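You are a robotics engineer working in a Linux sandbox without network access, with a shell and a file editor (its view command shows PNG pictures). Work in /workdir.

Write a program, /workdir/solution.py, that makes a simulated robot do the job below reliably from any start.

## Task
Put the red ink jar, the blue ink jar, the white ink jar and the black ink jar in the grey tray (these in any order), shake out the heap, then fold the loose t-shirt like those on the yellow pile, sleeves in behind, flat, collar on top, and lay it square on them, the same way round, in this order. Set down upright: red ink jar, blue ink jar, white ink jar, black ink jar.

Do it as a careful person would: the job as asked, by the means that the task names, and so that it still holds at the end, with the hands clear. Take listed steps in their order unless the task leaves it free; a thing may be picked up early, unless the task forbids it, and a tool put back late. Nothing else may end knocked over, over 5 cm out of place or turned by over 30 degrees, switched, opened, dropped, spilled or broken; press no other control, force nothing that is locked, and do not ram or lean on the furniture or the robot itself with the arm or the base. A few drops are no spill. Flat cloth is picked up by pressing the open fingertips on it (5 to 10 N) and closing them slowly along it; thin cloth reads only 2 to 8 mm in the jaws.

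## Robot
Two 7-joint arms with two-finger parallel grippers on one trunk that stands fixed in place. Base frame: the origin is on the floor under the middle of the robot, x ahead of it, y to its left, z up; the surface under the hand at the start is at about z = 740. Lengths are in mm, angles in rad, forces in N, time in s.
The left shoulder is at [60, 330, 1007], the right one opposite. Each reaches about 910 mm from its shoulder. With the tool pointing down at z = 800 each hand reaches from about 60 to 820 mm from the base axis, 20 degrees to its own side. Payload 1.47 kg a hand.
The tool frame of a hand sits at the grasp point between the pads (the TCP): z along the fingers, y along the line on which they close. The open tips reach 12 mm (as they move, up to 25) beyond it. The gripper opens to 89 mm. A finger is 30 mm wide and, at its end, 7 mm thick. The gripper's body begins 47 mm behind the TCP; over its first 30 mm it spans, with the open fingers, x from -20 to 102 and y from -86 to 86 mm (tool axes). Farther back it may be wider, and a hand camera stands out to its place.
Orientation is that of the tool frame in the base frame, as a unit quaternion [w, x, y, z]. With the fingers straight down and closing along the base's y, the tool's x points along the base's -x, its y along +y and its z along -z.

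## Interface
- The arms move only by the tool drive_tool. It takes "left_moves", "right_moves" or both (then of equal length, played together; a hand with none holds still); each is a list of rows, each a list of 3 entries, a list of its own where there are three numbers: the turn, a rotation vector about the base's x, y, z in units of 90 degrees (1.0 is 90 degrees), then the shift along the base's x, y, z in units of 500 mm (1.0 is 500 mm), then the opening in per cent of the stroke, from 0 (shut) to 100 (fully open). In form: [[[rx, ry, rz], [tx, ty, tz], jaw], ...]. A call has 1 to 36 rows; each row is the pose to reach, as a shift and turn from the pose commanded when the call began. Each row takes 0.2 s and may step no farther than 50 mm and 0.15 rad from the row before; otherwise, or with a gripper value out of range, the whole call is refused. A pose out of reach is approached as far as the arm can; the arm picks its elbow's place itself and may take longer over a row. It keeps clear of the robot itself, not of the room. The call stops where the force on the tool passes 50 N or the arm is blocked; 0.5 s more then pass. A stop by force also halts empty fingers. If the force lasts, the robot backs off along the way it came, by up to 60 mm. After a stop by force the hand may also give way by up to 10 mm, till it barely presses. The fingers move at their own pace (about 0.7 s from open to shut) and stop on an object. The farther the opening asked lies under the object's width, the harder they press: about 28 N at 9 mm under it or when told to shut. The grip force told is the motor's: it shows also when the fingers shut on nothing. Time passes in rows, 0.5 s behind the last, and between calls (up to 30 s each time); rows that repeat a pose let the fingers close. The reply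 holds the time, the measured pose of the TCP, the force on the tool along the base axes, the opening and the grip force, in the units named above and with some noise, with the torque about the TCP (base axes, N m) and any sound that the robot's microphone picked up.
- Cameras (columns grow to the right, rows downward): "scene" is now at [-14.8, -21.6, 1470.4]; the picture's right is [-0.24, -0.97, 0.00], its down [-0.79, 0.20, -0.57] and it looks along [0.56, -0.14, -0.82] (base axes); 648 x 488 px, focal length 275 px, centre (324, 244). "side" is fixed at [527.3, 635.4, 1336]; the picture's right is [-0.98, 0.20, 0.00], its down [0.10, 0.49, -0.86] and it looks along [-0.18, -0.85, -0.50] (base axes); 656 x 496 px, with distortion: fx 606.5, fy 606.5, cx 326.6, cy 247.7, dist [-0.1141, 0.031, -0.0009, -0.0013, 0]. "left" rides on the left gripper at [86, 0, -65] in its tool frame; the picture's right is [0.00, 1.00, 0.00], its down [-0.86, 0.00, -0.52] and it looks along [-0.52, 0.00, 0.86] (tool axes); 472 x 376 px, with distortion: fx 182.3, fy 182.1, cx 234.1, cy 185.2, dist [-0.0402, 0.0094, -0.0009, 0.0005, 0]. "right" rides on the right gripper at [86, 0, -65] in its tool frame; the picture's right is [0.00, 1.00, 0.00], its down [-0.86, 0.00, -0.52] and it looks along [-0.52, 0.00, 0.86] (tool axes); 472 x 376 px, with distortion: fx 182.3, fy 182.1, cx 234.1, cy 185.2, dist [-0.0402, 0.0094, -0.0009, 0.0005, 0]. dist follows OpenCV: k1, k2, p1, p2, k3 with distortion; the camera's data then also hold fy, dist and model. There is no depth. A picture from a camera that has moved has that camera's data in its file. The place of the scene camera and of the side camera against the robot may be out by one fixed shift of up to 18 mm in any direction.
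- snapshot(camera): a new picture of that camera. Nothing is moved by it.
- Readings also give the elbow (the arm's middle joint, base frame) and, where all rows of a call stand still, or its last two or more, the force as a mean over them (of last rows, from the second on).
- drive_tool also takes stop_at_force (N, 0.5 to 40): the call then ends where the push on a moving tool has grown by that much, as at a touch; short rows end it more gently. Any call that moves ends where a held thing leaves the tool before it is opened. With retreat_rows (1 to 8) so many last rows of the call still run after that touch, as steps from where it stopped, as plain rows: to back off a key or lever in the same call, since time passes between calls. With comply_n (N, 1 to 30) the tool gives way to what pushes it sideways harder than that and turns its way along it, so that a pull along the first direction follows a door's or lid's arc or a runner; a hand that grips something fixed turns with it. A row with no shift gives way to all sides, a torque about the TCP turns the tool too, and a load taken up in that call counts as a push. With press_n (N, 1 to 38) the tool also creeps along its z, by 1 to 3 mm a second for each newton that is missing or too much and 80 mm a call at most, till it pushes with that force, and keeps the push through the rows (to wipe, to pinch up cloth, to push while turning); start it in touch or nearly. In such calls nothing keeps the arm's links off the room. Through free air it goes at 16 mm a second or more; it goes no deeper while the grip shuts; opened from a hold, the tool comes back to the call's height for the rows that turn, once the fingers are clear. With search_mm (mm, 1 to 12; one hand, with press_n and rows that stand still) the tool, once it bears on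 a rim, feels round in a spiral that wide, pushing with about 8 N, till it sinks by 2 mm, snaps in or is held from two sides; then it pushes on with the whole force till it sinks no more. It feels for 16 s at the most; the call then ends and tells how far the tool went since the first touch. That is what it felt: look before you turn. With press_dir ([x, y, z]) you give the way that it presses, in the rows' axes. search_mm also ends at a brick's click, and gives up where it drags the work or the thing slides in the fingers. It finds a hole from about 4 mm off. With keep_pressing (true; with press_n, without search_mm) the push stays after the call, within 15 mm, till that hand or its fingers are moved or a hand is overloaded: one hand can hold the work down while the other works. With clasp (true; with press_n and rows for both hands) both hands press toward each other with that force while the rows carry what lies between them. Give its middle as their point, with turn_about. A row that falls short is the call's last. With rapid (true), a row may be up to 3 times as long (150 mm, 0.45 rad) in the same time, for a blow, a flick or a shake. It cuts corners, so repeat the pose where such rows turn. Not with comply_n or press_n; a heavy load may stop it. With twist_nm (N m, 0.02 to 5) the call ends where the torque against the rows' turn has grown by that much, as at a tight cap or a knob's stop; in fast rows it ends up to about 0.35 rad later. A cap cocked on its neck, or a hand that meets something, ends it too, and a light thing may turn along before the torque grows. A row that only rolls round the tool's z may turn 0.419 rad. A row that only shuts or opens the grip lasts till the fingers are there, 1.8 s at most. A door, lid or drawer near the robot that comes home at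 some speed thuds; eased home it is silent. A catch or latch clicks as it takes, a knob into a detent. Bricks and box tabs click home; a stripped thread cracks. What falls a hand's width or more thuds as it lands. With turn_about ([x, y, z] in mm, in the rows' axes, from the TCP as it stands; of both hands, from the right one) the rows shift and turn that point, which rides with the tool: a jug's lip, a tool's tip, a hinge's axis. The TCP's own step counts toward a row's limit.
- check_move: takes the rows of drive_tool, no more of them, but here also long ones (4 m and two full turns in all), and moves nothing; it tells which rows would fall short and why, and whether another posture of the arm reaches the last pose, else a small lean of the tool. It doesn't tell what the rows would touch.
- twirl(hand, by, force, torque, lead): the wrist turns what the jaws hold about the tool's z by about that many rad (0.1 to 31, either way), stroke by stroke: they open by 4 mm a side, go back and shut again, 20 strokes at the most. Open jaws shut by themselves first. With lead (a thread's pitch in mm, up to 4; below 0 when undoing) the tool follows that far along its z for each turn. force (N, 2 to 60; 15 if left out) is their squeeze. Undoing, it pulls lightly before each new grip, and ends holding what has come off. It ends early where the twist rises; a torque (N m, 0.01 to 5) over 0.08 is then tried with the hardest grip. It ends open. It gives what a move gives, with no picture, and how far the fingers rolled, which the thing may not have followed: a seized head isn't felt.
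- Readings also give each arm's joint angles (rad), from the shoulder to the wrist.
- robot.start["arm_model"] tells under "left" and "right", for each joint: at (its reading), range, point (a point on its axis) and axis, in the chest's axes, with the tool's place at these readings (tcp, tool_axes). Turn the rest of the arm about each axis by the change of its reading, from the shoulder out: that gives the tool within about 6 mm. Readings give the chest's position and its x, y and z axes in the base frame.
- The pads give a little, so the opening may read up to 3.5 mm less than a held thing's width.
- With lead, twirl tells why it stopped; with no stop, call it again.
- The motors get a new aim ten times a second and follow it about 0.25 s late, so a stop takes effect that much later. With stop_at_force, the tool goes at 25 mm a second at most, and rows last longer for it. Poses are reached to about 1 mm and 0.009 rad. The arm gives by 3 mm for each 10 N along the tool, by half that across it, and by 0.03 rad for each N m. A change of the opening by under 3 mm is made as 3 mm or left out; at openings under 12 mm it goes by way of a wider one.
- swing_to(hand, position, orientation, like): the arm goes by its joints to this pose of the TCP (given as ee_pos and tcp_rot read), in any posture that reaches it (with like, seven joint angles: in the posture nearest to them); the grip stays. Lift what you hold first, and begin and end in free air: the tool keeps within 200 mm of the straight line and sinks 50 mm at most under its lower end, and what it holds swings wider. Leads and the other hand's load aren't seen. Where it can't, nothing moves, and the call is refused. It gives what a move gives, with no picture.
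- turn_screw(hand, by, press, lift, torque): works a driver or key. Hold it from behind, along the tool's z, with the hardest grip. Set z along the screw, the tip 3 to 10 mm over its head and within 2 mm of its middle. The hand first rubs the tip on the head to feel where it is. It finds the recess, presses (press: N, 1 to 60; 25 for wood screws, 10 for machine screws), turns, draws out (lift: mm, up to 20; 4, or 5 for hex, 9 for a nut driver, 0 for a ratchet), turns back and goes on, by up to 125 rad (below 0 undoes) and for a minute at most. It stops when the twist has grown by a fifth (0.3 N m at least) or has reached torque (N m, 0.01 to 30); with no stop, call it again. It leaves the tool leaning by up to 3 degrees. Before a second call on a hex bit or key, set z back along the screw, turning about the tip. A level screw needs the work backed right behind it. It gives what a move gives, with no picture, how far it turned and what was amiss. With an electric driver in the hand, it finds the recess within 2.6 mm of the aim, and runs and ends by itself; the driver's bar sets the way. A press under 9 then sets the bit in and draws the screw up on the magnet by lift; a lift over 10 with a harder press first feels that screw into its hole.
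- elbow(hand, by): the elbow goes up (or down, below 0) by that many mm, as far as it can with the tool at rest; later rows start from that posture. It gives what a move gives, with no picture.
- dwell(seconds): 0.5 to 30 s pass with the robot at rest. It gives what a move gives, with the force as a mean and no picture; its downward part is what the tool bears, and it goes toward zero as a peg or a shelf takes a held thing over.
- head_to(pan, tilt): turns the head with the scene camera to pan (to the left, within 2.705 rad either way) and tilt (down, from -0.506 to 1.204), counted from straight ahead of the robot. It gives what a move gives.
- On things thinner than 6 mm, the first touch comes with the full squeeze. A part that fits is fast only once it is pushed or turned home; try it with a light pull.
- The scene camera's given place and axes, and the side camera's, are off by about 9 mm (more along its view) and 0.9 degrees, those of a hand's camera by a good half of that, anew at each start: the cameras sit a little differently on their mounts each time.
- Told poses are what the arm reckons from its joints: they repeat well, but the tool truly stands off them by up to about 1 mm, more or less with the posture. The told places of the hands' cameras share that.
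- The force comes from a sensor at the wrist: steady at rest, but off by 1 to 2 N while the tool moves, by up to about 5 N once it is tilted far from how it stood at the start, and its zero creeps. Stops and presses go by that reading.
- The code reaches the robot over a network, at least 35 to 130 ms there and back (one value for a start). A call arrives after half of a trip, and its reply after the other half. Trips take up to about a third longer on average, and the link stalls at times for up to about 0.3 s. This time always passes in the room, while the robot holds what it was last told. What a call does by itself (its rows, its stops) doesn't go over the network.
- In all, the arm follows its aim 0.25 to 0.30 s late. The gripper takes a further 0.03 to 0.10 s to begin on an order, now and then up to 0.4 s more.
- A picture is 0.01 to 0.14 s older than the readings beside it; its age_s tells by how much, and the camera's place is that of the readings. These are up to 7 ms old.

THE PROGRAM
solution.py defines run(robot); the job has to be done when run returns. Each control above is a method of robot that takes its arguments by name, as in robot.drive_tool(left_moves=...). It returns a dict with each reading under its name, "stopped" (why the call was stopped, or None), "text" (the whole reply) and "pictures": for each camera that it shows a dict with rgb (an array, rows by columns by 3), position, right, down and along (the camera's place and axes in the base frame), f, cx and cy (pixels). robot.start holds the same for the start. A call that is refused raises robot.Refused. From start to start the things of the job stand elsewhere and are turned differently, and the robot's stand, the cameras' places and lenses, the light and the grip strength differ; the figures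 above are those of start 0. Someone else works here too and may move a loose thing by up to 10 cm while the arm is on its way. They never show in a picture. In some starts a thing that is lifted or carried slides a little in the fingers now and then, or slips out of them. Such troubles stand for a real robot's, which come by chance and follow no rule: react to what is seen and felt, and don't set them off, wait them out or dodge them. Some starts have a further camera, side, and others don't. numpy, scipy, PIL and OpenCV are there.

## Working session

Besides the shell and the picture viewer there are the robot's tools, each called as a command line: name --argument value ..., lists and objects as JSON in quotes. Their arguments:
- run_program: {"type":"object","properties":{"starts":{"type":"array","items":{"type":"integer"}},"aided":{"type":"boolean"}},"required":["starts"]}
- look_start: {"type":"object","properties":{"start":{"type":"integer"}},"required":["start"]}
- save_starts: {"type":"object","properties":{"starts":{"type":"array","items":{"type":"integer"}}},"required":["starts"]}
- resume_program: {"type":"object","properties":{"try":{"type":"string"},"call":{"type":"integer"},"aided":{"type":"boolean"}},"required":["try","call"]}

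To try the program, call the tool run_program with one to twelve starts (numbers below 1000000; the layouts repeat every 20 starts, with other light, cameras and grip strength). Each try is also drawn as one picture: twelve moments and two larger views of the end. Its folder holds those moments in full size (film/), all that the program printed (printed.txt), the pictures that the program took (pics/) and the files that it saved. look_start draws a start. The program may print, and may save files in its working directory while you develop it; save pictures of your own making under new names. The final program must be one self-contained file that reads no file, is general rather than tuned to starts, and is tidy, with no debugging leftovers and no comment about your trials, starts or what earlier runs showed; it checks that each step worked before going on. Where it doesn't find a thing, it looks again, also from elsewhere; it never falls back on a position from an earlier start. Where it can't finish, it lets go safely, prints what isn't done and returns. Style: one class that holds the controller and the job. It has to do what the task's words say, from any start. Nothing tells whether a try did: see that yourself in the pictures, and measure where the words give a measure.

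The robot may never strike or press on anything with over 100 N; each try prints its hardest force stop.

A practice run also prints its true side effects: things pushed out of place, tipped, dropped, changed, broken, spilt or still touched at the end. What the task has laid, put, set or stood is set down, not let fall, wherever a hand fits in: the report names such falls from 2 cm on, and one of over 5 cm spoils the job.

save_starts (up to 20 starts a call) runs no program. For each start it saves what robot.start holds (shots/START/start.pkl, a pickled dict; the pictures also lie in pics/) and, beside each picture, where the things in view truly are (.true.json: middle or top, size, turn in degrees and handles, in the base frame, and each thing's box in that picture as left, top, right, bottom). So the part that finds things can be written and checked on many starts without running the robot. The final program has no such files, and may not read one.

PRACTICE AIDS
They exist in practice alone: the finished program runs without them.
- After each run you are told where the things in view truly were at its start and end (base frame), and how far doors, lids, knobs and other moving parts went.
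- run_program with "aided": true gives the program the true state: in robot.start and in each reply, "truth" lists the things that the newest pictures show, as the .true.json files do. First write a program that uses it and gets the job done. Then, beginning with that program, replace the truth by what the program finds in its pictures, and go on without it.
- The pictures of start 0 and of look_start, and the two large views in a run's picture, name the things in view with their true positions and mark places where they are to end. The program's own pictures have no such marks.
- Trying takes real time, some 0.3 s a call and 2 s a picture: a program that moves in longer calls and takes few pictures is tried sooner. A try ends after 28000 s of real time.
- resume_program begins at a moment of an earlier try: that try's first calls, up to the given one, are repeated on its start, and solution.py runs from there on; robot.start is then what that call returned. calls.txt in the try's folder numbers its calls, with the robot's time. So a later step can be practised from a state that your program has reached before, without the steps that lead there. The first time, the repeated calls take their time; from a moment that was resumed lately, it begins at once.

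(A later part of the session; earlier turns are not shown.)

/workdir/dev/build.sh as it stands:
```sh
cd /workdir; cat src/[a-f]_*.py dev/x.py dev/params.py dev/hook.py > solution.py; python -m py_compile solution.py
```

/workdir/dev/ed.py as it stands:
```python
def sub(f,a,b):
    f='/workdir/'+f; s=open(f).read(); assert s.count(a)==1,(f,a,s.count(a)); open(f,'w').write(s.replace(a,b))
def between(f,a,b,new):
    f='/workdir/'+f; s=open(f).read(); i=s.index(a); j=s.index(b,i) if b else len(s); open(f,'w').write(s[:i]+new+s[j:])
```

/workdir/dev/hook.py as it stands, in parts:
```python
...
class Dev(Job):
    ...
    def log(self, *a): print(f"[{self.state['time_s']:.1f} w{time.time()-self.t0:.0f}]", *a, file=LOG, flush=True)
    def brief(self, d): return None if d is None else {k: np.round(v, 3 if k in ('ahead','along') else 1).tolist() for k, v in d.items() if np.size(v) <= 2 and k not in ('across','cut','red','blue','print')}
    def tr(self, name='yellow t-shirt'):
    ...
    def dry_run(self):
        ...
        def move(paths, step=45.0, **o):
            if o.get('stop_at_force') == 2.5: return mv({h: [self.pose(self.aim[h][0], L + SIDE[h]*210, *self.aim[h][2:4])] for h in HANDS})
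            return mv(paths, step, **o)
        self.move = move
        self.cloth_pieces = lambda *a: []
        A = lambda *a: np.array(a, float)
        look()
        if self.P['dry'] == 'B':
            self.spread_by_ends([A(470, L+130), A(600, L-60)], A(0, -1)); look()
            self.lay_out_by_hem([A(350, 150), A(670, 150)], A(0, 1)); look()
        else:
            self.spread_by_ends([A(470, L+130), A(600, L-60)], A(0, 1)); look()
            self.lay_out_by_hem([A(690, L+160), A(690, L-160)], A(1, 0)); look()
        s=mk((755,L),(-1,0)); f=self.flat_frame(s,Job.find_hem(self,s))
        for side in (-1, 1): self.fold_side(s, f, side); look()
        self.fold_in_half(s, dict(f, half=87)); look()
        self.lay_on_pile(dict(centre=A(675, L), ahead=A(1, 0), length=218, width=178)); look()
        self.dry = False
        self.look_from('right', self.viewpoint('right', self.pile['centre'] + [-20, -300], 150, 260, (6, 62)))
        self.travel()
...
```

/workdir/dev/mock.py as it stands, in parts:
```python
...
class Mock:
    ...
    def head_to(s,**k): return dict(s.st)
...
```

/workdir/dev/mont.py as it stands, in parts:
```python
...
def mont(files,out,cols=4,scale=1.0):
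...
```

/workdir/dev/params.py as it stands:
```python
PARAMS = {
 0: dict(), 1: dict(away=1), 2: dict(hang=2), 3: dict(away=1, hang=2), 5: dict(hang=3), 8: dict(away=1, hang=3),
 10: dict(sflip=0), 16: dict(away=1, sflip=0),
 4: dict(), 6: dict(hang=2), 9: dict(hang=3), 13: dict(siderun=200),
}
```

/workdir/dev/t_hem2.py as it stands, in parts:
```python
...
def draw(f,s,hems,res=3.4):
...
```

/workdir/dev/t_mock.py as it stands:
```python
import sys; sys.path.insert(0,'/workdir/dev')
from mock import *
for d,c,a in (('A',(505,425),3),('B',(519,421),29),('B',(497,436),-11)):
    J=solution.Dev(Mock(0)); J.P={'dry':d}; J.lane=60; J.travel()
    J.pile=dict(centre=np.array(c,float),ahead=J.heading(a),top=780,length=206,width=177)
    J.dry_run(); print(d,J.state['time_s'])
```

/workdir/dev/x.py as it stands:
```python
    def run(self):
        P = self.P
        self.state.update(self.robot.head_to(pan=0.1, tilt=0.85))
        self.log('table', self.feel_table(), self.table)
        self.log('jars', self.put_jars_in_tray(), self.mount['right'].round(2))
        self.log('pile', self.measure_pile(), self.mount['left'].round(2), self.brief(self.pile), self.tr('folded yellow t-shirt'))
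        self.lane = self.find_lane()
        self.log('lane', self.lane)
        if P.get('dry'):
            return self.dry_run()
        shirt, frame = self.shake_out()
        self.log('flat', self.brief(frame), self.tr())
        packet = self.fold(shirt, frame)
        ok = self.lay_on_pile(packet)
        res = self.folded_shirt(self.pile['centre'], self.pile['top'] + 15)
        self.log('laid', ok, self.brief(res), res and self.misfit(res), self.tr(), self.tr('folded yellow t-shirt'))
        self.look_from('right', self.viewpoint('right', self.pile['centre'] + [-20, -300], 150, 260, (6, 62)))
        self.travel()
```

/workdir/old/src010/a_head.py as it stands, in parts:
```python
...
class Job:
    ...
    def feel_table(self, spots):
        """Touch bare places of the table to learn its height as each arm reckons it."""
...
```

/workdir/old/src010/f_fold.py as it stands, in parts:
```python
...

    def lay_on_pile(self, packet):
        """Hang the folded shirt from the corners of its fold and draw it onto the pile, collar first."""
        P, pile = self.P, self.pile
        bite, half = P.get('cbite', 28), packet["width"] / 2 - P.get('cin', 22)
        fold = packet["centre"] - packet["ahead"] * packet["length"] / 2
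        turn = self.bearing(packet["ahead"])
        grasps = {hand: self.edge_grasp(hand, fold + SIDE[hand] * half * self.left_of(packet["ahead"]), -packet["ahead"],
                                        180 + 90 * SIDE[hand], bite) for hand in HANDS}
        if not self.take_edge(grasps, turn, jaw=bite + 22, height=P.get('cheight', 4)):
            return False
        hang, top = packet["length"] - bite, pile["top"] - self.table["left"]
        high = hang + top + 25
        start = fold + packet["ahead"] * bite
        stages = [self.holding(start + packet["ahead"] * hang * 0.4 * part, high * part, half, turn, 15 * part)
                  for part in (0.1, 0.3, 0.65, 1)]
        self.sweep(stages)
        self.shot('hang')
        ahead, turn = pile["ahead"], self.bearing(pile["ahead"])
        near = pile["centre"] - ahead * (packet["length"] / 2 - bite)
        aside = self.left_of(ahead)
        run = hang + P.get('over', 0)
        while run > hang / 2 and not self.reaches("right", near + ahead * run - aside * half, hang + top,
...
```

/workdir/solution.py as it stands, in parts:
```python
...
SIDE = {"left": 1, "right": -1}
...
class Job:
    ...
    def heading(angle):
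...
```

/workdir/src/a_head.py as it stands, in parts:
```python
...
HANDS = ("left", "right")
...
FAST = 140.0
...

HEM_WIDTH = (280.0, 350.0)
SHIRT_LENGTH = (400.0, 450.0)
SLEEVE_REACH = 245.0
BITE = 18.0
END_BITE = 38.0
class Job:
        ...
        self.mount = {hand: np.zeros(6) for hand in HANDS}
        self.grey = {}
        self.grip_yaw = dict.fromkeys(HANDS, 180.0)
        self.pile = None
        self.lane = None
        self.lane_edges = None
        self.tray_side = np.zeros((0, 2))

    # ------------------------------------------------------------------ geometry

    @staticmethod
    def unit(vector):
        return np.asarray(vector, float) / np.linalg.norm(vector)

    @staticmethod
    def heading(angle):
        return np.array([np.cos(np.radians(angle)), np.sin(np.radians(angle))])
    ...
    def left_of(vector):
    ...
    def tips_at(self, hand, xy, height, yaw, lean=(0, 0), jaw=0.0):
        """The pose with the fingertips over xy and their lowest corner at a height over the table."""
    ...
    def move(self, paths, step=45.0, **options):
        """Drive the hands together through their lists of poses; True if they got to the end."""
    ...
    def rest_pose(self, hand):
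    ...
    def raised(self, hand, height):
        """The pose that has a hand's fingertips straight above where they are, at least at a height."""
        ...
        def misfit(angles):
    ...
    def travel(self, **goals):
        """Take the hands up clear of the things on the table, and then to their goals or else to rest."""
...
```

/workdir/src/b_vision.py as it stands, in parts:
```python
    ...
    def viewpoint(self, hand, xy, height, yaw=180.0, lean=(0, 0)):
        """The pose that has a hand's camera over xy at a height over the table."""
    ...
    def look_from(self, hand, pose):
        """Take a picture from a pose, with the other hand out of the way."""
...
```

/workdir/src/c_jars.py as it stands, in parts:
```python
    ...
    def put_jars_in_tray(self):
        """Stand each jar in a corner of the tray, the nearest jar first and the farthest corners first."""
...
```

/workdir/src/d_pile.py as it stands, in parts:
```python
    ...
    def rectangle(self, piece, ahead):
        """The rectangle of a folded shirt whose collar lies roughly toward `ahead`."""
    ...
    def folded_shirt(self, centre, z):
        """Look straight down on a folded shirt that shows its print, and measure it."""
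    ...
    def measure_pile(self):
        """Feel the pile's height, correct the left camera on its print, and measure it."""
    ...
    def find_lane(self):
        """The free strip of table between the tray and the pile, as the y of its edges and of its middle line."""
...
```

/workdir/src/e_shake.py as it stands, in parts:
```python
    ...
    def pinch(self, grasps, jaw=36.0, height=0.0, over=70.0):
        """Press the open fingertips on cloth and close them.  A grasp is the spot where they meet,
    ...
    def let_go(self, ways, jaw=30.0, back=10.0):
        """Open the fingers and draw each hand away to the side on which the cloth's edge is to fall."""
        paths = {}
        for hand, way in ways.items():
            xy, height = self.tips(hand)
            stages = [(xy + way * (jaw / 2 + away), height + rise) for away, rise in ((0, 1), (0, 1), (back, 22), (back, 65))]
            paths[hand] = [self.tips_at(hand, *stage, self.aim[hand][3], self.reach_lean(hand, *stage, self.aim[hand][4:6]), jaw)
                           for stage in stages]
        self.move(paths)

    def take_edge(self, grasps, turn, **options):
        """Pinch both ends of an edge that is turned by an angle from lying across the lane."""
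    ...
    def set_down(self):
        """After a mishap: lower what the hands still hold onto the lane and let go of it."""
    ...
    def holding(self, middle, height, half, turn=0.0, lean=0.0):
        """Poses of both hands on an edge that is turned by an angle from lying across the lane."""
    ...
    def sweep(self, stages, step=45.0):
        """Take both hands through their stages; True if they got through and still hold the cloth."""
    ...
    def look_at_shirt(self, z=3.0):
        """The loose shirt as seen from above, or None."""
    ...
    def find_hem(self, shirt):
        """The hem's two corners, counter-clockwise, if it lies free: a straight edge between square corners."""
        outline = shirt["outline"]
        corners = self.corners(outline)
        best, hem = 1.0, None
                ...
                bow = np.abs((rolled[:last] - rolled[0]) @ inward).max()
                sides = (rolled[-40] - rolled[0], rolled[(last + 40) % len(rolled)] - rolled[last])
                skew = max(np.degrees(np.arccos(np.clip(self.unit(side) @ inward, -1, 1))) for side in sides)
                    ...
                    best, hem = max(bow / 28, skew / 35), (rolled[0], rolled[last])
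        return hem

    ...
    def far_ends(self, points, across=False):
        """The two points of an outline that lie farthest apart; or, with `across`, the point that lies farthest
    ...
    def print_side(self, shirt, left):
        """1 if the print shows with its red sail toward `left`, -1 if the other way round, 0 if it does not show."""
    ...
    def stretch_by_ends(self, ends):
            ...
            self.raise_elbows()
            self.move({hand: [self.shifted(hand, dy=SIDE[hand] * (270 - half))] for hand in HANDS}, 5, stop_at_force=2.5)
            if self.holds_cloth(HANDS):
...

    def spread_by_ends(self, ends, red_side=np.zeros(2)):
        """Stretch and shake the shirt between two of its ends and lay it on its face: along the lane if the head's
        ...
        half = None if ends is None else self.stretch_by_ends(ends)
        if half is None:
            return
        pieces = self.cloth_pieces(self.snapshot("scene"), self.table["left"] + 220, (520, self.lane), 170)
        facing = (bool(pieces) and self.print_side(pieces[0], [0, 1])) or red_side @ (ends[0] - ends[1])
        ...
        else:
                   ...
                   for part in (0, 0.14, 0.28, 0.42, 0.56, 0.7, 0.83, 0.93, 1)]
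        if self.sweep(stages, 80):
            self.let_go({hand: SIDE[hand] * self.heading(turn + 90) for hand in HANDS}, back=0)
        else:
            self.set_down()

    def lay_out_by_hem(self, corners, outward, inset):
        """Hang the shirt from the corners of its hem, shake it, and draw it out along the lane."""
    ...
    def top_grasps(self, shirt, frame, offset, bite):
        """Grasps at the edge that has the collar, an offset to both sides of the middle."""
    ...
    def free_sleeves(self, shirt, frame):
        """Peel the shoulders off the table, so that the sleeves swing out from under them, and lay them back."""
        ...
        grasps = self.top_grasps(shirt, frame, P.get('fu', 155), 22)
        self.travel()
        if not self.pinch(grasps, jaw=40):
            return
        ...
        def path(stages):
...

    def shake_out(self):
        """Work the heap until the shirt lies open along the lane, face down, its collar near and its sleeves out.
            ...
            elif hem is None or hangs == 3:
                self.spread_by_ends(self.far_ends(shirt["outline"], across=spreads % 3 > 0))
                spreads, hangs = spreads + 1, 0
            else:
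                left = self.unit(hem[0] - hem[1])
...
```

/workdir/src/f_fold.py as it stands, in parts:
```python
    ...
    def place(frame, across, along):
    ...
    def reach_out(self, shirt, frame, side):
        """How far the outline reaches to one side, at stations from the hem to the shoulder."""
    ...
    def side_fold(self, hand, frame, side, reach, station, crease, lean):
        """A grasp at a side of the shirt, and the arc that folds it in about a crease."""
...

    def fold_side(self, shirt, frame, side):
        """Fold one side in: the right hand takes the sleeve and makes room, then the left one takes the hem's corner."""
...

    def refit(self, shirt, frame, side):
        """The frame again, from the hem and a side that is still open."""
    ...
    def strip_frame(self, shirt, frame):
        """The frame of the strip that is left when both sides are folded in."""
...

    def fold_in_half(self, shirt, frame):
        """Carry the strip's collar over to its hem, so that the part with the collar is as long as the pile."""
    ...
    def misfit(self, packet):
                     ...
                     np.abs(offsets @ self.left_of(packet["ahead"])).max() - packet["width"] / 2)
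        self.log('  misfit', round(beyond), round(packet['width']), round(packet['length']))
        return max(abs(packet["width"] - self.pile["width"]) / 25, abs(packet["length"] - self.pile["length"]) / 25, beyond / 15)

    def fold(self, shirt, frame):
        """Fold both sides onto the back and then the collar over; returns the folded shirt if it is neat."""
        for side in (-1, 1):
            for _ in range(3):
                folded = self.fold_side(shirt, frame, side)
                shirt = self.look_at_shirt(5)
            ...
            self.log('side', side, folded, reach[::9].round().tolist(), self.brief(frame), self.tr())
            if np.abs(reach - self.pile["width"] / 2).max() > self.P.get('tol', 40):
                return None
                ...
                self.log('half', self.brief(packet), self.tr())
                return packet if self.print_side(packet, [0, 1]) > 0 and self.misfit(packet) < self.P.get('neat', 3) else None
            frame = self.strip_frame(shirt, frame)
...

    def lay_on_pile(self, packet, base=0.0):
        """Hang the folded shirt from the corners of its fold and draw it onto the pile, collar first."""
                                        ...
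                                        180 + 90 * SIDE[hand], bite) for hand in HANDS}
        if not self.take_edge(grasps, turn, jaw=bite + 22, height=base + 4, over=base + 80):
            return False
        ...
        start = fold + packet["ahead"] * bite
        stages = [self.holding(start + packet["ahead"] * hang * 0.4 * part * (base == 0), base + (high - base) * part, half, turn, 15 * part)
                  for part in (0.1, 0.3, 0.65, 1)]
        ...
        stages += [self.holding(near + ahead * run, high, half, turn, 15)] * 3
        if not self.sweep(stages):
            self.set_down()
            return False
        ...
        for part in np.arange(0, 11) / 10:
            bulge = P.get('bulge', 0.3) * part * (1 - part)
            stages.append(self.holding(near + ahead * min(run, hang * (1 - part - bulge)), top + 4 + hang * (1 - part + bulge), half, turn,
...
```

View /tmp/a.png

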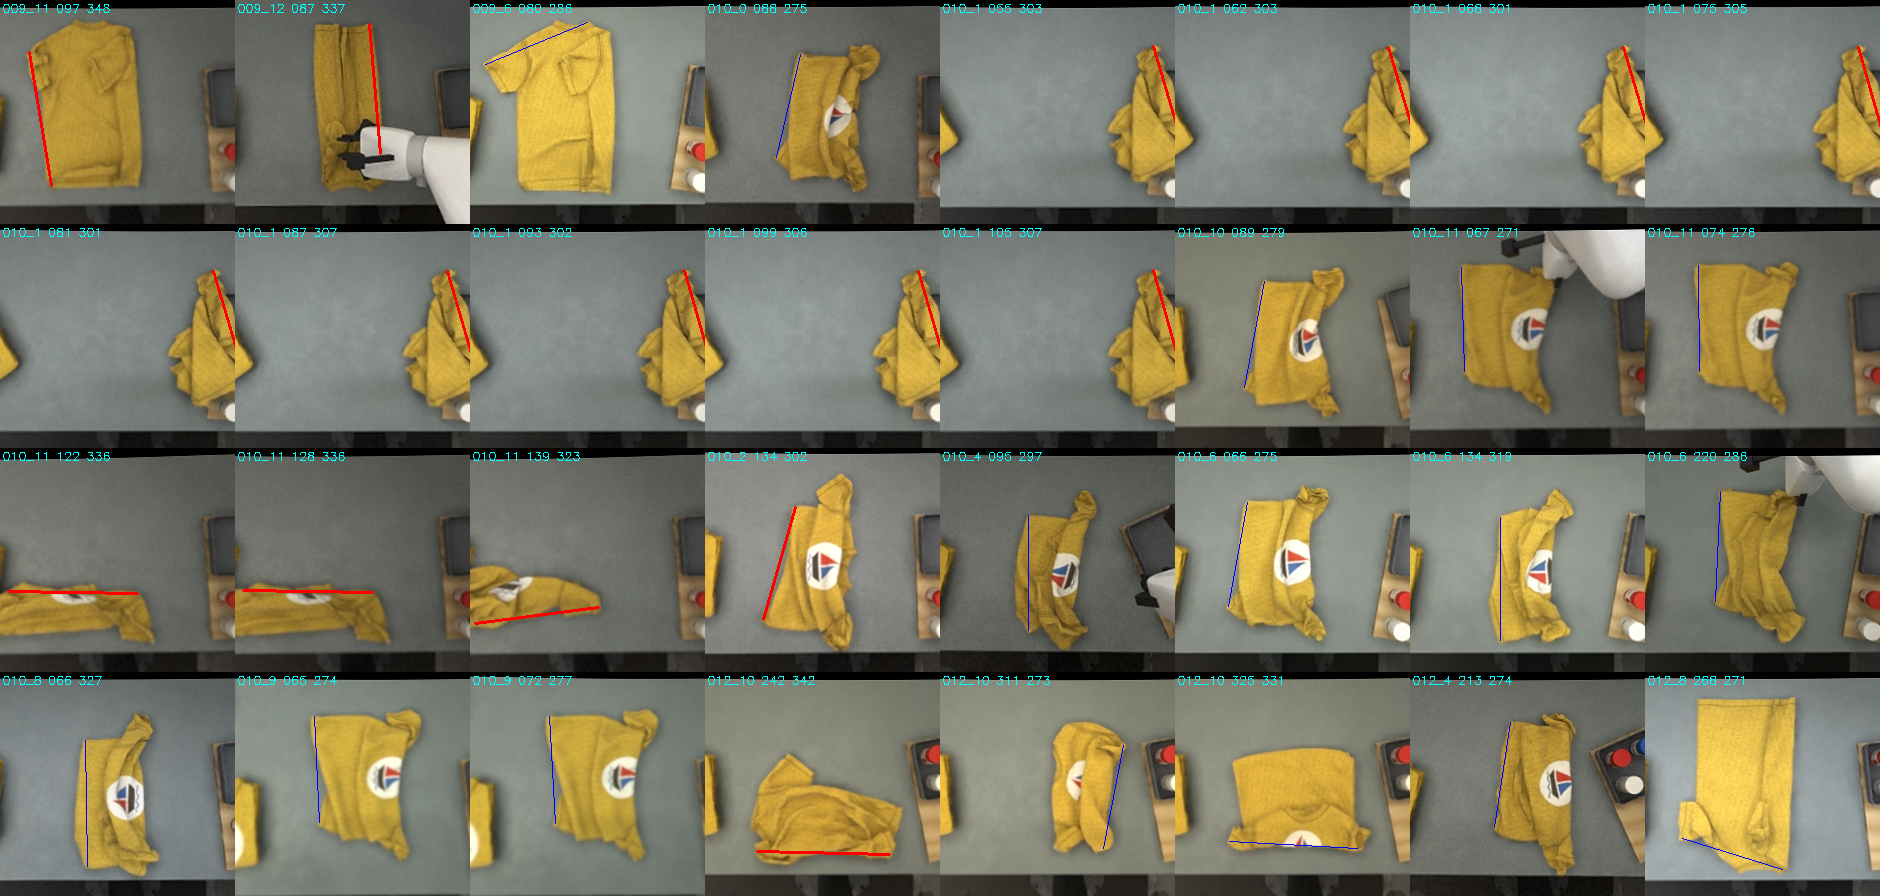

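```bash
cd /workdir; python - <<'E'
import sys; sys.path.insert(0,'dev')
from ed import *
sub('src/a_head.py','HEM_WIDTH = (280.0, 350.0)','HEM_WIDTH = (280.0, 338.0)')
sub('src/a_head.py','SLEEVE_REACH = 245.0\n','')
between('src/e_shake.py','                sides = (rolled[-40]','        return hem','''                up_first, up_last = rolled[-40], rolled[(last + 40) % len(rolled)]
                skew = max(np.degrees(np.arccos(np.clip(self.unit(side) @ inward, -1, 1)))
                           for side in (up_first - rolled[0], up_last - rolled[last]))
                flaw = max(bow / 28, skew / 35, abs(np.linalg.norm(up_last - up_first) - np.mean(HEM_WIDTH)) / 40)
                if flaw < best:
                    best, hem = flaw, (rolled[0], rolled[last])
''')
between('src/f_fold.py','    def fold_side','    def refit','''    def fold_side(self, shirt, frame, side, deeper):
        """Fold one side in: the right hand takes the sleeve and makes room, then the left one takes the hem's corner.
        Both grasps lie deeper in by some mm; that of the sleeve also keeps off the tray's board and the pile."""
        stations, reach = self.reach_out(shirt, frame, side)
        room = side * (self.lane_edges[side > 0] - self.place(frame, 0, 320)[1]) - 32
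        tip = min(reach[stations > 250].max() - 3, room) - deeper
        sleeve = np.median(stations[(stations > 250) & (reach > tip - 3)])
        outward, crease = side * frame["across"], self.P.get('crease', 87)
        self.log('  ends', round(tip), round(room), round(sleeve), np.median(reach[stations < 40]).round())
        cuff, cuff_arc = self.side_fold("right", frame, side, tip, sleeve, crease - self.P.get('scor', 7), self.P.get('sflip', 20) * (side > 0) * outward)
        corner, corner_arc = self.side_fold("left", frame, side, np.median(reach[stations < 40]) - deeper, 18 + deeper,
                                            crease + self.P.get('hcor', 4), -22 * frame["along"])
        self.travel(left=self.rest_pose("left") + [0, 110 * (side + 1), 0, 0, 0, 0, 0])
        if not self.pinch({"right": cuff}, jaw=30):
            return False
        self.move({"right": cuff_arc[1:2]})
        self.move({"left": [self.tips_at("left", corner[0], 150, *corner[1:3], 36)]}, FAST)
        if not self.pinch({"left": corner}):
            self.move({"right": [cuff_arc[0], self.tips_at("right", cuff[0], 8, *cuff[1:3])]})
            self.let_go({"right": outward}, 20, back=0)
            return False
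        self.move({"left": corner_arc, "right": cuff_arc[1:2] + cuff_arc[1:]})
        self.let_go(dict.fromkeys(HANDS, -outward))
        return True

''')
between('src/f_fold.py','    def fold_in_half','        paths = {}','''    def fold_in_half(self, shirt, frame, deeper):
        """Carry the strip's collar over to its hem, so that the part with the collar is as long as the pile."""
        outward, bite = frame["along"], self.P.get('hbite', 28) + deeper
        crease = frame["length"] - self.pile["length"] - self.P.get('longer', 30)
        grasps = self.top_grasps(shirt, frame, max(frame["half"] - 22, 64), bite)
        if not self.pinch(grasps, jaw=bite + 20, height=1 - deeper / 8):
            return False
''')
sub('src/f_fold.py','''            for _ in range(3):
                folded = self.fold_side(shirt, frame, side)''','''            for deeper in (0, 6, 12):
                folded = self.fold_side(shirt, frame, side, deeper)''')
sub('src/f_fold.py','''        for _ in range(3):
            folded = self.fold_in_half(shirt, frame)''','''        for deeper in (0, 8, 16):
            folded = self.fold_in_half(shirt, frame, deeper)''')
sub('src/f_fold.py',"self.log('  misfit', round(beyond), round(packet['width']), round(packet['length']))","self.log('  misfit', round(beyond), round(packet['width']), round(packet['length']), round(len(packet['print']) / len(self.pile['print']), 2), *np.round([(p['print'].mean(0) - p['centre']) @ v for p in (packet, self.pile) for v in (p['ahead'], self.left_of(p['ahead']))]).astype(int))")
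sub('src/f_fold.py',"self.P.get('neat', 3)","self.P.get('neat', 1.3)")
sub('src/f_fold.py',"self.P.get('tol', 40)","self.P.get('tol', 35)")
open('src/f_fold.py','a').write('''    def lies_on_pile(self):
        """Whether the shirt shows its print on the pile, the same way round, with the edges of both together."""
        top = self.folded_shirt(self.pile["centre"], self.pile["top"] + 12)
        self.log('laid', self.brief(top), self.tr(), self.tr('folded yellow t-shirt'))
        return (top is not None and self.misfit(top) < 1 and top["ahead"] @ self.pile["ahead"] > np.cos(np.radians(10))
                and np.linalg.norm(top["centre"] - self.pile["centre"]) < 15)

    def take_off_pile(self):
        """Bring whatever lies loose on the pile back to the lane."""
        height = self.pile["top"] - self.table["left"]
        grasp = (self.pile["centre"], 180, np.zeros(2), np.zeros(2))
        self.travel(left=self.tips_at("left", grasp[0], height + 120, 180))
        if self.pinch({"left": grasp}, jaw=50, height=height + 2, over=height + 80):
            self.move({"left": [self.raised("left", 380)]})
            self.set_down()

''')
open('dev/x.py','w').write('''
    # ------------------------------------------------------------------- the job

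    def fold_onto_pile(self):
        """One go at the shirt, from however it lies; True if it ends neatly on the pile."""
        opened = self.shake_out()
        self.log('flat', opened and self.brief(opened[1]), self.tr())
        packet = opened and self.fold(*opened)
        if not packet:
            return False
        self.pile.update(self.folded_shirt(self.pile["centre"], self.pile["top"] - 8) or {})
        for _ in range(3):
            if self.lay_on_pile(packet):
                return self.lies_on_pile()
            packet = self.look_at_packet(packet["ahead"])
            if packet is None:
                break
        return False

    def run(self):
        P = self.P
        self.state.update(self.robot.head_to(pan=0.1, tilt=0.85))
        self.log('table', self.feel_table(), self.table)
        self.log('jars', self.put_jars_in_tray(), self.mount['right'].round(2))
        self.log('pile', self.measure_pile(), self.mount['left'].round(2), self.brief(self.pile), self.tr('folded yellow t-shirt'))
        self.find_lane()
        self.log('lane', self.lane, self.lane_edges)
        if P.get('dry'):
            return self.dry_run()
        self.log('DONE', self.fold_onto_pile())
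        self.look_from('right', self.viewpoint('right', self.pile['centre'] + [-20, -300], 130, 260, (6, 72)))
        self.travel()
''')
between('src/f_fold.py','        for deeper in (0, 8, 16):','    # ---------------------------------------------------------','''        for deeper in (0, 8, 16):
            if self.fold_in_half(shirt, frame, deeper):
                return self.look_at_packet(-frame["along"])
            shirt = self.look_at_shirt(5)
            if shirt is None:
                break
            frame = self.strip_frame(shirt, frame)
        return None

''')
sub('src/f_fold.py','    def fold(self, shirt, frame):','''    def look_at_packet(self, ahead):
        """The folded shirt in the lane if it is neat, with its print on top and its collar ahead; else None."""
        shirt = self.look_at_shirt(15)
        if shirt is None or self.print_side(shirt, self.left_of(ahead)) <= 0:
            return None
        packet = dict(shirt, **self.rectangle(shirt, self.rectangle(shirt, ahead)["ahead"]))
        self.log('half', self.brief(packet), self.tr())
        return packet if self.misfit(packet) < self.P.get('neat', 1.3) else None

    def fold(self, shirt, frame):''')
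sub('src/f_fold.py','def lay_on_pile(self, packet, base=0.0):','def lay_on_pile(self, packet):')
sub('src/f_fold.py','height=base + 4, over=base + 80):','height=4, over=80):')
sub('src/f_fold.py','hang * 0.4 * part * (base == 0), base + (high - base) * part,','hang * 0.4 * part, high * part,')
sub('src/f_fold.py','''        if not self.take_edge(grasps, turn, jaw=bite + 22''','''        self.travel()
        if not self.take_edge(grasps, turn, jaw=bite + 22''')
# dry run
sub('dev/hook.py',"self.lay_out_by_hem([A(350, 150), A(670, 150)], A(0, 1))","self.lay_out_by_hem([A(350, 150), A(670, 150)], A(0, 1), 14)")
sub('dev/hook.py',"self.lay_out_by_hem([A(690, L+160), A(690, L-160)], A(1, 0))","self.lay_out_by_hem([A(690, L+160), A(690, L-160)], A(1, 0), 14)")
sub('dev/hook.py',"        for side in (-1, 1): self.fold_side(s, f, side); look()","        self.free_sleeves(s, f); look()\n        for side in (-1, 1): self.fold_side(s, f, side, 0); look()")
sub('dev/hook.py',"self.fold_in_half(s, dict(f, half=87))","self.fold_in_half(s, dict(f, half=87), 0)")
sub('dev/hook.py',"self.spread_by_ends([A(470, L+130), A(600, L-60)], A(0, -1))","self.spread_by_ends(A((470, L+130), (600, L-60)), A(0, -1))")
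sub('dev/hook.py',"self.spread_by_ends([A(470, L+130), A(600, L-60)], A(0, 1))","self.spread_by_ends(A((470, L+130), (600, L-60)), A(0, 1))")
sub('dev/t_mock.py',"J.lane=60;","J.lane=60; J.lane_edges=(-190,310);")
E
sed -i 's/self.lane = self.find_lane()/self.find_lane()/' dev/hook.py; sh dev/build.sh; python dev/t_mock.py | grep -v far; python dev/t_wall.py 0 3 4 9 16
cat > /tmp/h.py <<'E'
import sys; sys.path.insert(0,'/workdir/dev')
from t_hem2 import *
import time
J.lane=60; J.lane_edges=(-190,310)
n=0; ims=[]; t=time.time()
for f,s in S:
    n+=J.find_hem(s) is not None
print(n)
for f,s in S:
    if '012' in f and (s['area']<33000 and s['centre'][0]<600 or '_start10' in f):
        t=time.time(); a=J.far_ends(s['outline']); b=J.far_ends(s['outline'],True); ims.append(draw(f,s,[a,b],2.6)); print(round(time.time()-t,1),end=' ')
mont(ims,'/tmp/a.png',8)
E
python /tmp/h.py
```

```text
A 146.20000000000005
B 148.00000000000006
B 147.80000000000007
0 True 128
    swing:look_from<take_jar [-119. -341. 1245.] [ 0.1 -0.8  0.1  2.9  0.   1.1 -0.7]
    rows:look_from<take_jar [-105. -340. 1255.] [ 0.1 -0.8  0.1  3.   0.1  0.9 -0.7]
    rows:take_jar<put_jars_in_tray [ -52. -337. 1283.] [ 0.1 -0.6  0.1  2.9  0.1  0.8 -0.6]
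    rows:carry_jar<carry [ 188. -335. 1276.] [-0.1  0.3  0.1  2.3 -0.1  0.6  0.8]
3 True 128
    rows:carry_jar<carry [ 211. -337. 1263.] [-0.2  0.4  0.4  2.2 -0.2  0.6  1.2]
    swing:look_from<take_jar [ -10. -333. 1296.] [ 0.1 -0.4  0.   2.4 -0.   1.  -0.1]
    rows:look_from<survey_jars [   6. -331. 1300.] [ 0.1 -0.4  0.1  2.3 -0.   0.9  0.2]
    swing:look_from<survey_jars [   6. -331. 1300.] [ 0.1 -0.4  0.1  2.3 -0.   0.9  0.2]
4 True 128
    swing:look_from<take_jar [ -38. -338. 1288.] [ 0.1 -0.5  0.   2.7  0.   1.   0.4]
    rows:look_from<take_jar [ -45. -336. 1285.] [ 0.1 -0.5  0.   2.8  0.   0.8  0.4]
    rows:take_jar<put_jars_in_tray [   7. -332. 1300.] [ 0.  -0.4  0.   2.7  0.   0.8  0.4]
    rows:carry_jar<carry [  74. -331. 1304.] [ 0.  -0.1 -0.   2.6 -0.   0.6  0.4]
9 True 128
    rows:carry_jar<carry [ 175. -354. 1281.] [-0.3  0.2  0.3  2.4 -0.1  0.6 -0.8]
    swing:look_from<take_jar [ -64. -337. 1277.] [ 0.1 -0.6  0.   2.8 -0.   1.   0.8]
    rows:look_from<take_jar [ -47. -336. 1285.] [ 0.1 -0.5  0.   2.8  0.   0.9  0.8]
    rows:take_jar<put_jars_in_tray [  91. -336. 1303.] [-0.  -0.1 -0.1  2.7 -0.   0.5  0.6]
16 True 128
    rows:carry_jar<carry [ 210. -332. 1264.] [-0.1  0.4  0.2  2.1 -0.1  0.7  0.9]
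    rows:look_from<survey_jars [  -5. -330. 1298.] [ 0.1 -0.4  0.1  2.4 -0.   0.9  0.2]
    swing:look_from<take_jar [  18. -330. 1302.] [ 0.1 -0.3  0.1  2.4 -0.   0.9 -0.2]
    swing:look_from<calibrate [  -2. -329. 1298.] [ 0.1 -0.4  0.1  2.4 -0.   0.9  0.4]
132
0.0 0.0 0.0 0.0 0.0 0.0 0.1 0.1 0.1 0.0 0.0 0.0 0.0 0.0 0.0 0.0 0.0 0.0 0.0 0.0 0.0 
```

View /tmp/a.png

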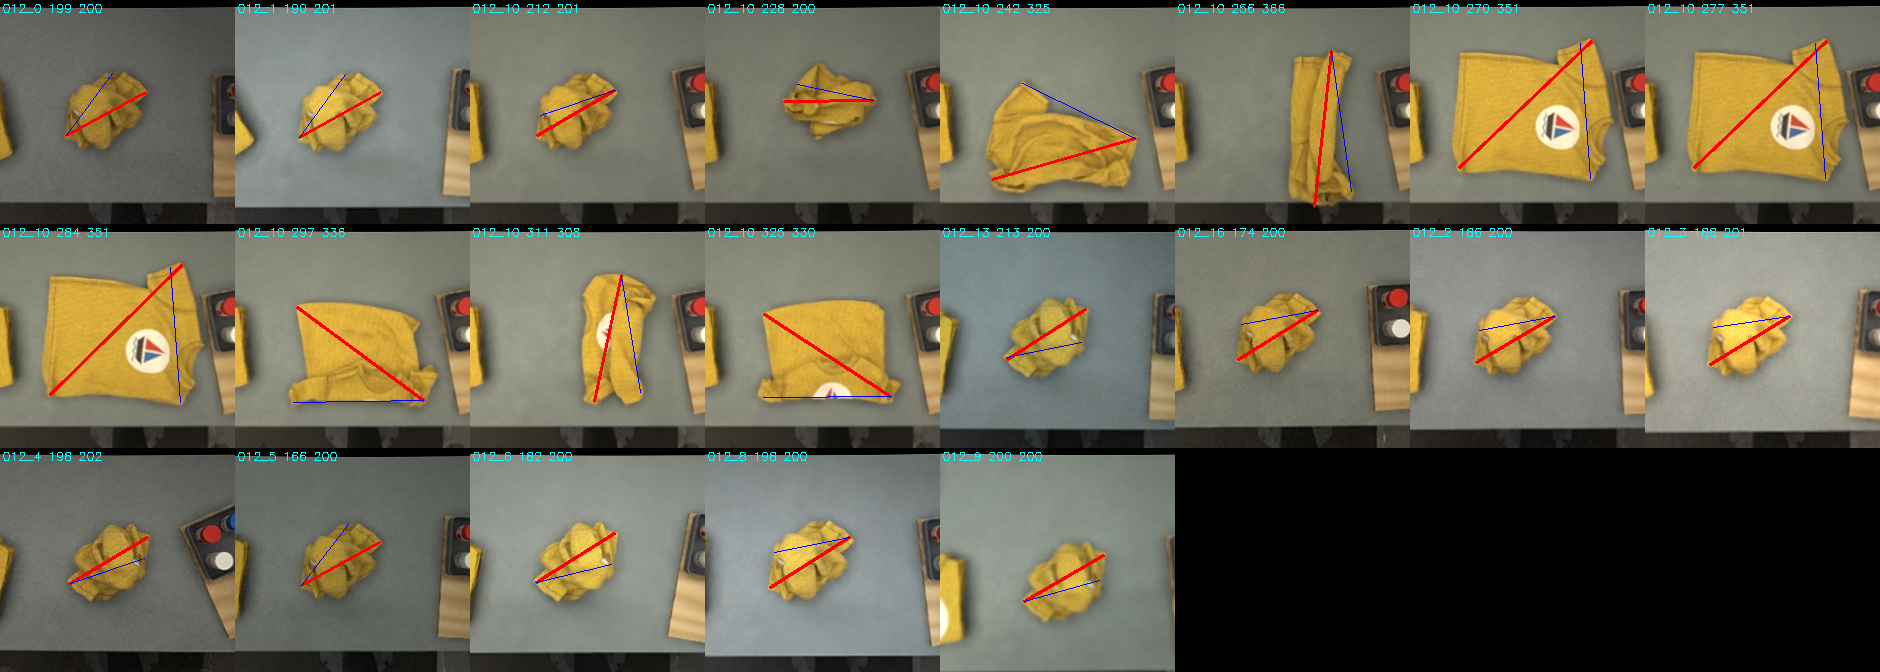

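```bash
cd /workdir; for s in 0 1 2 3 5 8 10 16 4 6 9 13; do echo -n "$s: "; grep -A6 -m1 "\]   hem None" runs/012_start$s/log.txt | grep -E "pinch|stretch" | tail -n +2 | head -3 | sed -E 's/.*\| L \[([-0-9]+), ([-0-9]+), ([0-9]+)[^]]*\] F\[[^,]*,[^,]*, ([^]]*)\] o([0-9.]+).*\| R \[([-0-9]+), ([-0-9]+), ([0-9]+)[^]]*\] F\[[^,]*,[^,]*, ([^]]*)\] o([0-9.]+).*/L \1,\2,\3 F\4 o\5 R \6,\7,\8 F\9 /' | tr '\n' '|'; echo; done; python dev/lg.py 012_start10 'hem None' 'facing' . 200 | head -12
```

```text
0: L 490,154,770 F5.3 o4.3 R 572,15,769 F2.3 |L 520,161,1044 F-0.5 o4.3 R 520,-59,1045 F-0.1 |L 520,252,1044 F-0.3 o4.3 R 520,-149,1044 F-0.4 |
1: L 488,153,771 F3.6 o5.3 R 571,14,768 F1.9 |L 520,170,1045 F0.2 o4.3 R 520,-50,1044 F-0.3 |L 520,264,1045 F0.0 o4.7 R 520,-145,1044 F-0.1 |
2: L 489,154,770 F5.7 o5.6 R 568,13,768 F0.1 |L 520,172,1044 F-0.1 o4.7 R 520,-48,1045 F-0.2 |L 520,269,1044 F-0.1 o5.3 R 520,-147,1045 F-0.5 |
3: L 487,156,770 F5.6 o3.6 R 568,15,767 F0.1 |L 520,187,1044 F-0.2 o3.6 R 520,-33,1044 F-0.2 |L 520,283,1044 F-0.5 o3.6 R 519,-129,1044 F-0.3 |
5: L 492,152,770 F4.9 o6.8 R 573,12,766 F1.2 |L 521,190,1044 F0.1 o6.5 R 520,-30,1043 F0.0 |L 520,280,1044 F0.1 o6.5 R 520,-120,1043 F-0.6 |
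8: L 491,154,770 F5.5 o4.0 R 572,16,768 F2.7 |L 520,176,1044 F-0.5 o3.6 R 520,-45,1044 F0.5 |L 520,270,1043 F-0.3 o3.6 R 520,-139,1044 F0.2 |
10: L 490,154,770 F4.5 o7.2 R 571,15,768 F1.5 |L 520,163,1045 F0.0 o6.5 R 519,-57,1046 F0.1 |L 520,259,1044 F-0.2 o0.0 R 520,-152,1045 F-0.6 |
16: L 492,156,770 F5.2 o4.8 R 570,13,767 F-0.1 |L 520,189,1044 F-0.1 o4.5 R 520,-32,1044 F-0.3 |L 520,283,1044 F-0.4 o4.5 R 520,-125,1044 F-0.7 |
4: L 499,155,768 F1.7 o2.6 R 581,14,770 F4.0 |L 520,197,1044 F0.1 o2.6 R 520,-24,1044 F-0.4 |L 520,291,1044 F-0.2 o2.6 R 520,-118,1044 F-0.2 |
6: L 498,154,768 F2.6 o4.0 R 583,12,771 F3.5 |L 520,207,1044 F-0.3 o4.0 R 520,-14,1044 F-0.4 |L 520,300,1044 F-0.3 o4.0 R 520,-108,1045 F-0.3 |
9: L 448,106,768 F0.9 o2.3 R 531,-33,770 F2.9 |L 521,120,1046 F-0.8 o2.3 R 520,-100,1044 F0.3 |L 520,208,1046 F-0.7 o2.3 R 520,-188,1044 F0.0 |
13: L 498,153,769 F2.9 o3.6 R 582,12,769 F4.0 |L 520,186,1045 F-0.2 o3.6 R 519,-34,1042 F-0.4 |L 519,279,1044 F-0.5 o3.6 R 520,-128,1043 F-0.4 |
[238] hem None {area: 27031.5,centre: [540.3,90.1]} {centre: [539,93,772],corners: [[438,144,744],[587,-24,748],[638,49,742],[468,193,744]],top_z: 851,own_corners: [[460,89,741],[532,97,741],[588,-5,7
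[239.7] pinch<take_edge ok | L [476,174,780,211,0,0] F[-0.2,0,-0.4] o45.2 | R [581,-4,778,211,0,0] F[-0.3,-0.3,-1.2] o45.2
[242] pinch<take_edge ok | L [490,154,770,211,0,0] F[-0.5,-0.5,4.5] o7.2 | R [571,15,768,211,0,0] F[0.2,0.4,1.5] o3.2
[243.8] stretch_by_ends<spread_by_ends ok | L [520,163,1045,180,0,0] F[-0.1,0,0] o6.5 | R [519,-57,1046,180,0,0] F[0.5,0.1,0.1] o3.2
[248.5] stretch_by_ends<spread_by_ends SHORT | L [520,259,1044,180,0,0] F[-0.4,-0.2,-0.2] o0 want [520,323,1045,180,0,0] | R [520,-152,1045,180,0,0] F[0.1,0.2,-0.6] o2.9 want [520,-217,1045,180,0,0] s
[250.5] swing ok l [470,340,1000,180,0,0] 1 2 [49,331,1304] [-0,-0.2,-0,2.2,-0,1.2,-0]
[252.2] swing ok r [540,83,1045,180,0,0] 0.7 1.7 [224,-188,1211] [0.7,0.6,0,0.9,-0,1.6,0.7]
[255] set_down<stretch_by_ends ok | R [540,84,792,180,0,0] F[0,0.1,2.2] o2.9
[256.4] let_go<set_down ok | R [539,83,853,180,0,0] F[0.2,-0.1,-0.8] o30.1
[260.5] swing ok r [470,-250,1000,180,0,0] 0.9 2.5 [57,-336,1305] [0.3,-0.2,-0.1,2.2,-0,1.2,0.2]
[262.9] swing ok l [478,53,1189,180,11,0] 1.4 2.4 [107,296,1299] [0.5,0,0.2,1.4,-0.1,1.5,0.6]
[265.3] hem None {area: 26892,centre: [565,39.7]} {centre: [556,48,765],corners: [[467,72,755],[575,-77,772],[667,73,742],[571,162,744]],top_z: 820,own_corners: [[474,81,751],[563,-77,772],[544,68,796
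```

```bash
cd /workdir; python - <<'E'
import sys; sys.path.insert(0,'dev')
from ed import *
sub('src/e_shake.py',"for hand in HANDS}, 5, stop_at_force=2.5)","for hand in HANDS}, 3, stop_at_force=2.5)")
sub('src/e_shake.py','''        if half is None:
            return
''','''        if half is None:
            return False
''')
sub('src/e_shake.py','''        if self.sweep(stages, 80):
            self.let_go({hand: SIDE[hand] * self.heading(turn + 90) for hand in HANDS}, back=0)
        else:
            self.set_down()
''','''        if not self.sweep(stages, 80):
            self.set_down()
            return False
        self.let_go({hand: SIDE[hand] * self.heading(turn + 90) for hand in HANDS}, back=0)
        return True
''')
sub('src/e_shake.py','''                self.spread_by_ends(self.far_ends(shirt["outline"], across=spreads % 3 > 0))
                spreads, hangs = spreads + 1, 0
''','''                spread = self.spread_by_ends(self.far_ends(shirt["outline"], across=spreads % 3 >= 1))
                spreads, hangs = spreads + (1 if spread else 0.5), 0
''')
between('src/f_fold.py',"            bulge = P.get('bulge'","        self.sweep(stages)\n        self.let_go(dict.fromkeys(HANDS, -ahead)","""            ex, ez = np.multiply(P.get('ex', (0, 10)), np.sin(np.pi * part))
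            stages.append(self.holding(near + ahead * min(run, hang * (1 - part) + ex), top + 4 + hang * (1 - part) + ez, half, turn,
                                       15 + (P.get('drop', 20) - 15) * part))
""")
open('dev/params.py','w').write('''
A = dict(fu=155, fl=200, fj=0, lag=0, peels=2, peek=1)
B = dict(fu=155, fl=200, fj=2, lag=30, peels=2, peek=1)
C = dict(fu=135, fl=230, fj=1, lag=0, peels=2, peek=1)
D = dict(fu=165, fl=150, fj=1, lag=20, peels=2, peek=1)
PARAMS = {
 0: dict(A, ex=(0, 10)), 9: dict(A, ex=(10, 5)), 4: dict(A, ex=(-14, 14)),
 2: dict(B, ex=(10, 5)), 14: dict(B, ex=(-14, 14)), 7: dict(B, ex=(0, 10)),
 3: dict(C, ex=(-14, 14)), 16: dict(C, ex=(0, 10)), 11: dict(C, ex=(10, 5)),
 10: dict(D, ex=(0, 10)), 5: dict(D, ex=(10, 5)), 18: dict(D, ex=(0, 22)),
}
''')
E
sh dev/build.sh; python dev/t_mock.py | grep -v far; python -m pyflakes solution.py 2>/dev/null | head
```

```text
A 146.20000000000005
B 148.20000000000005
B 147.80000000000007
```

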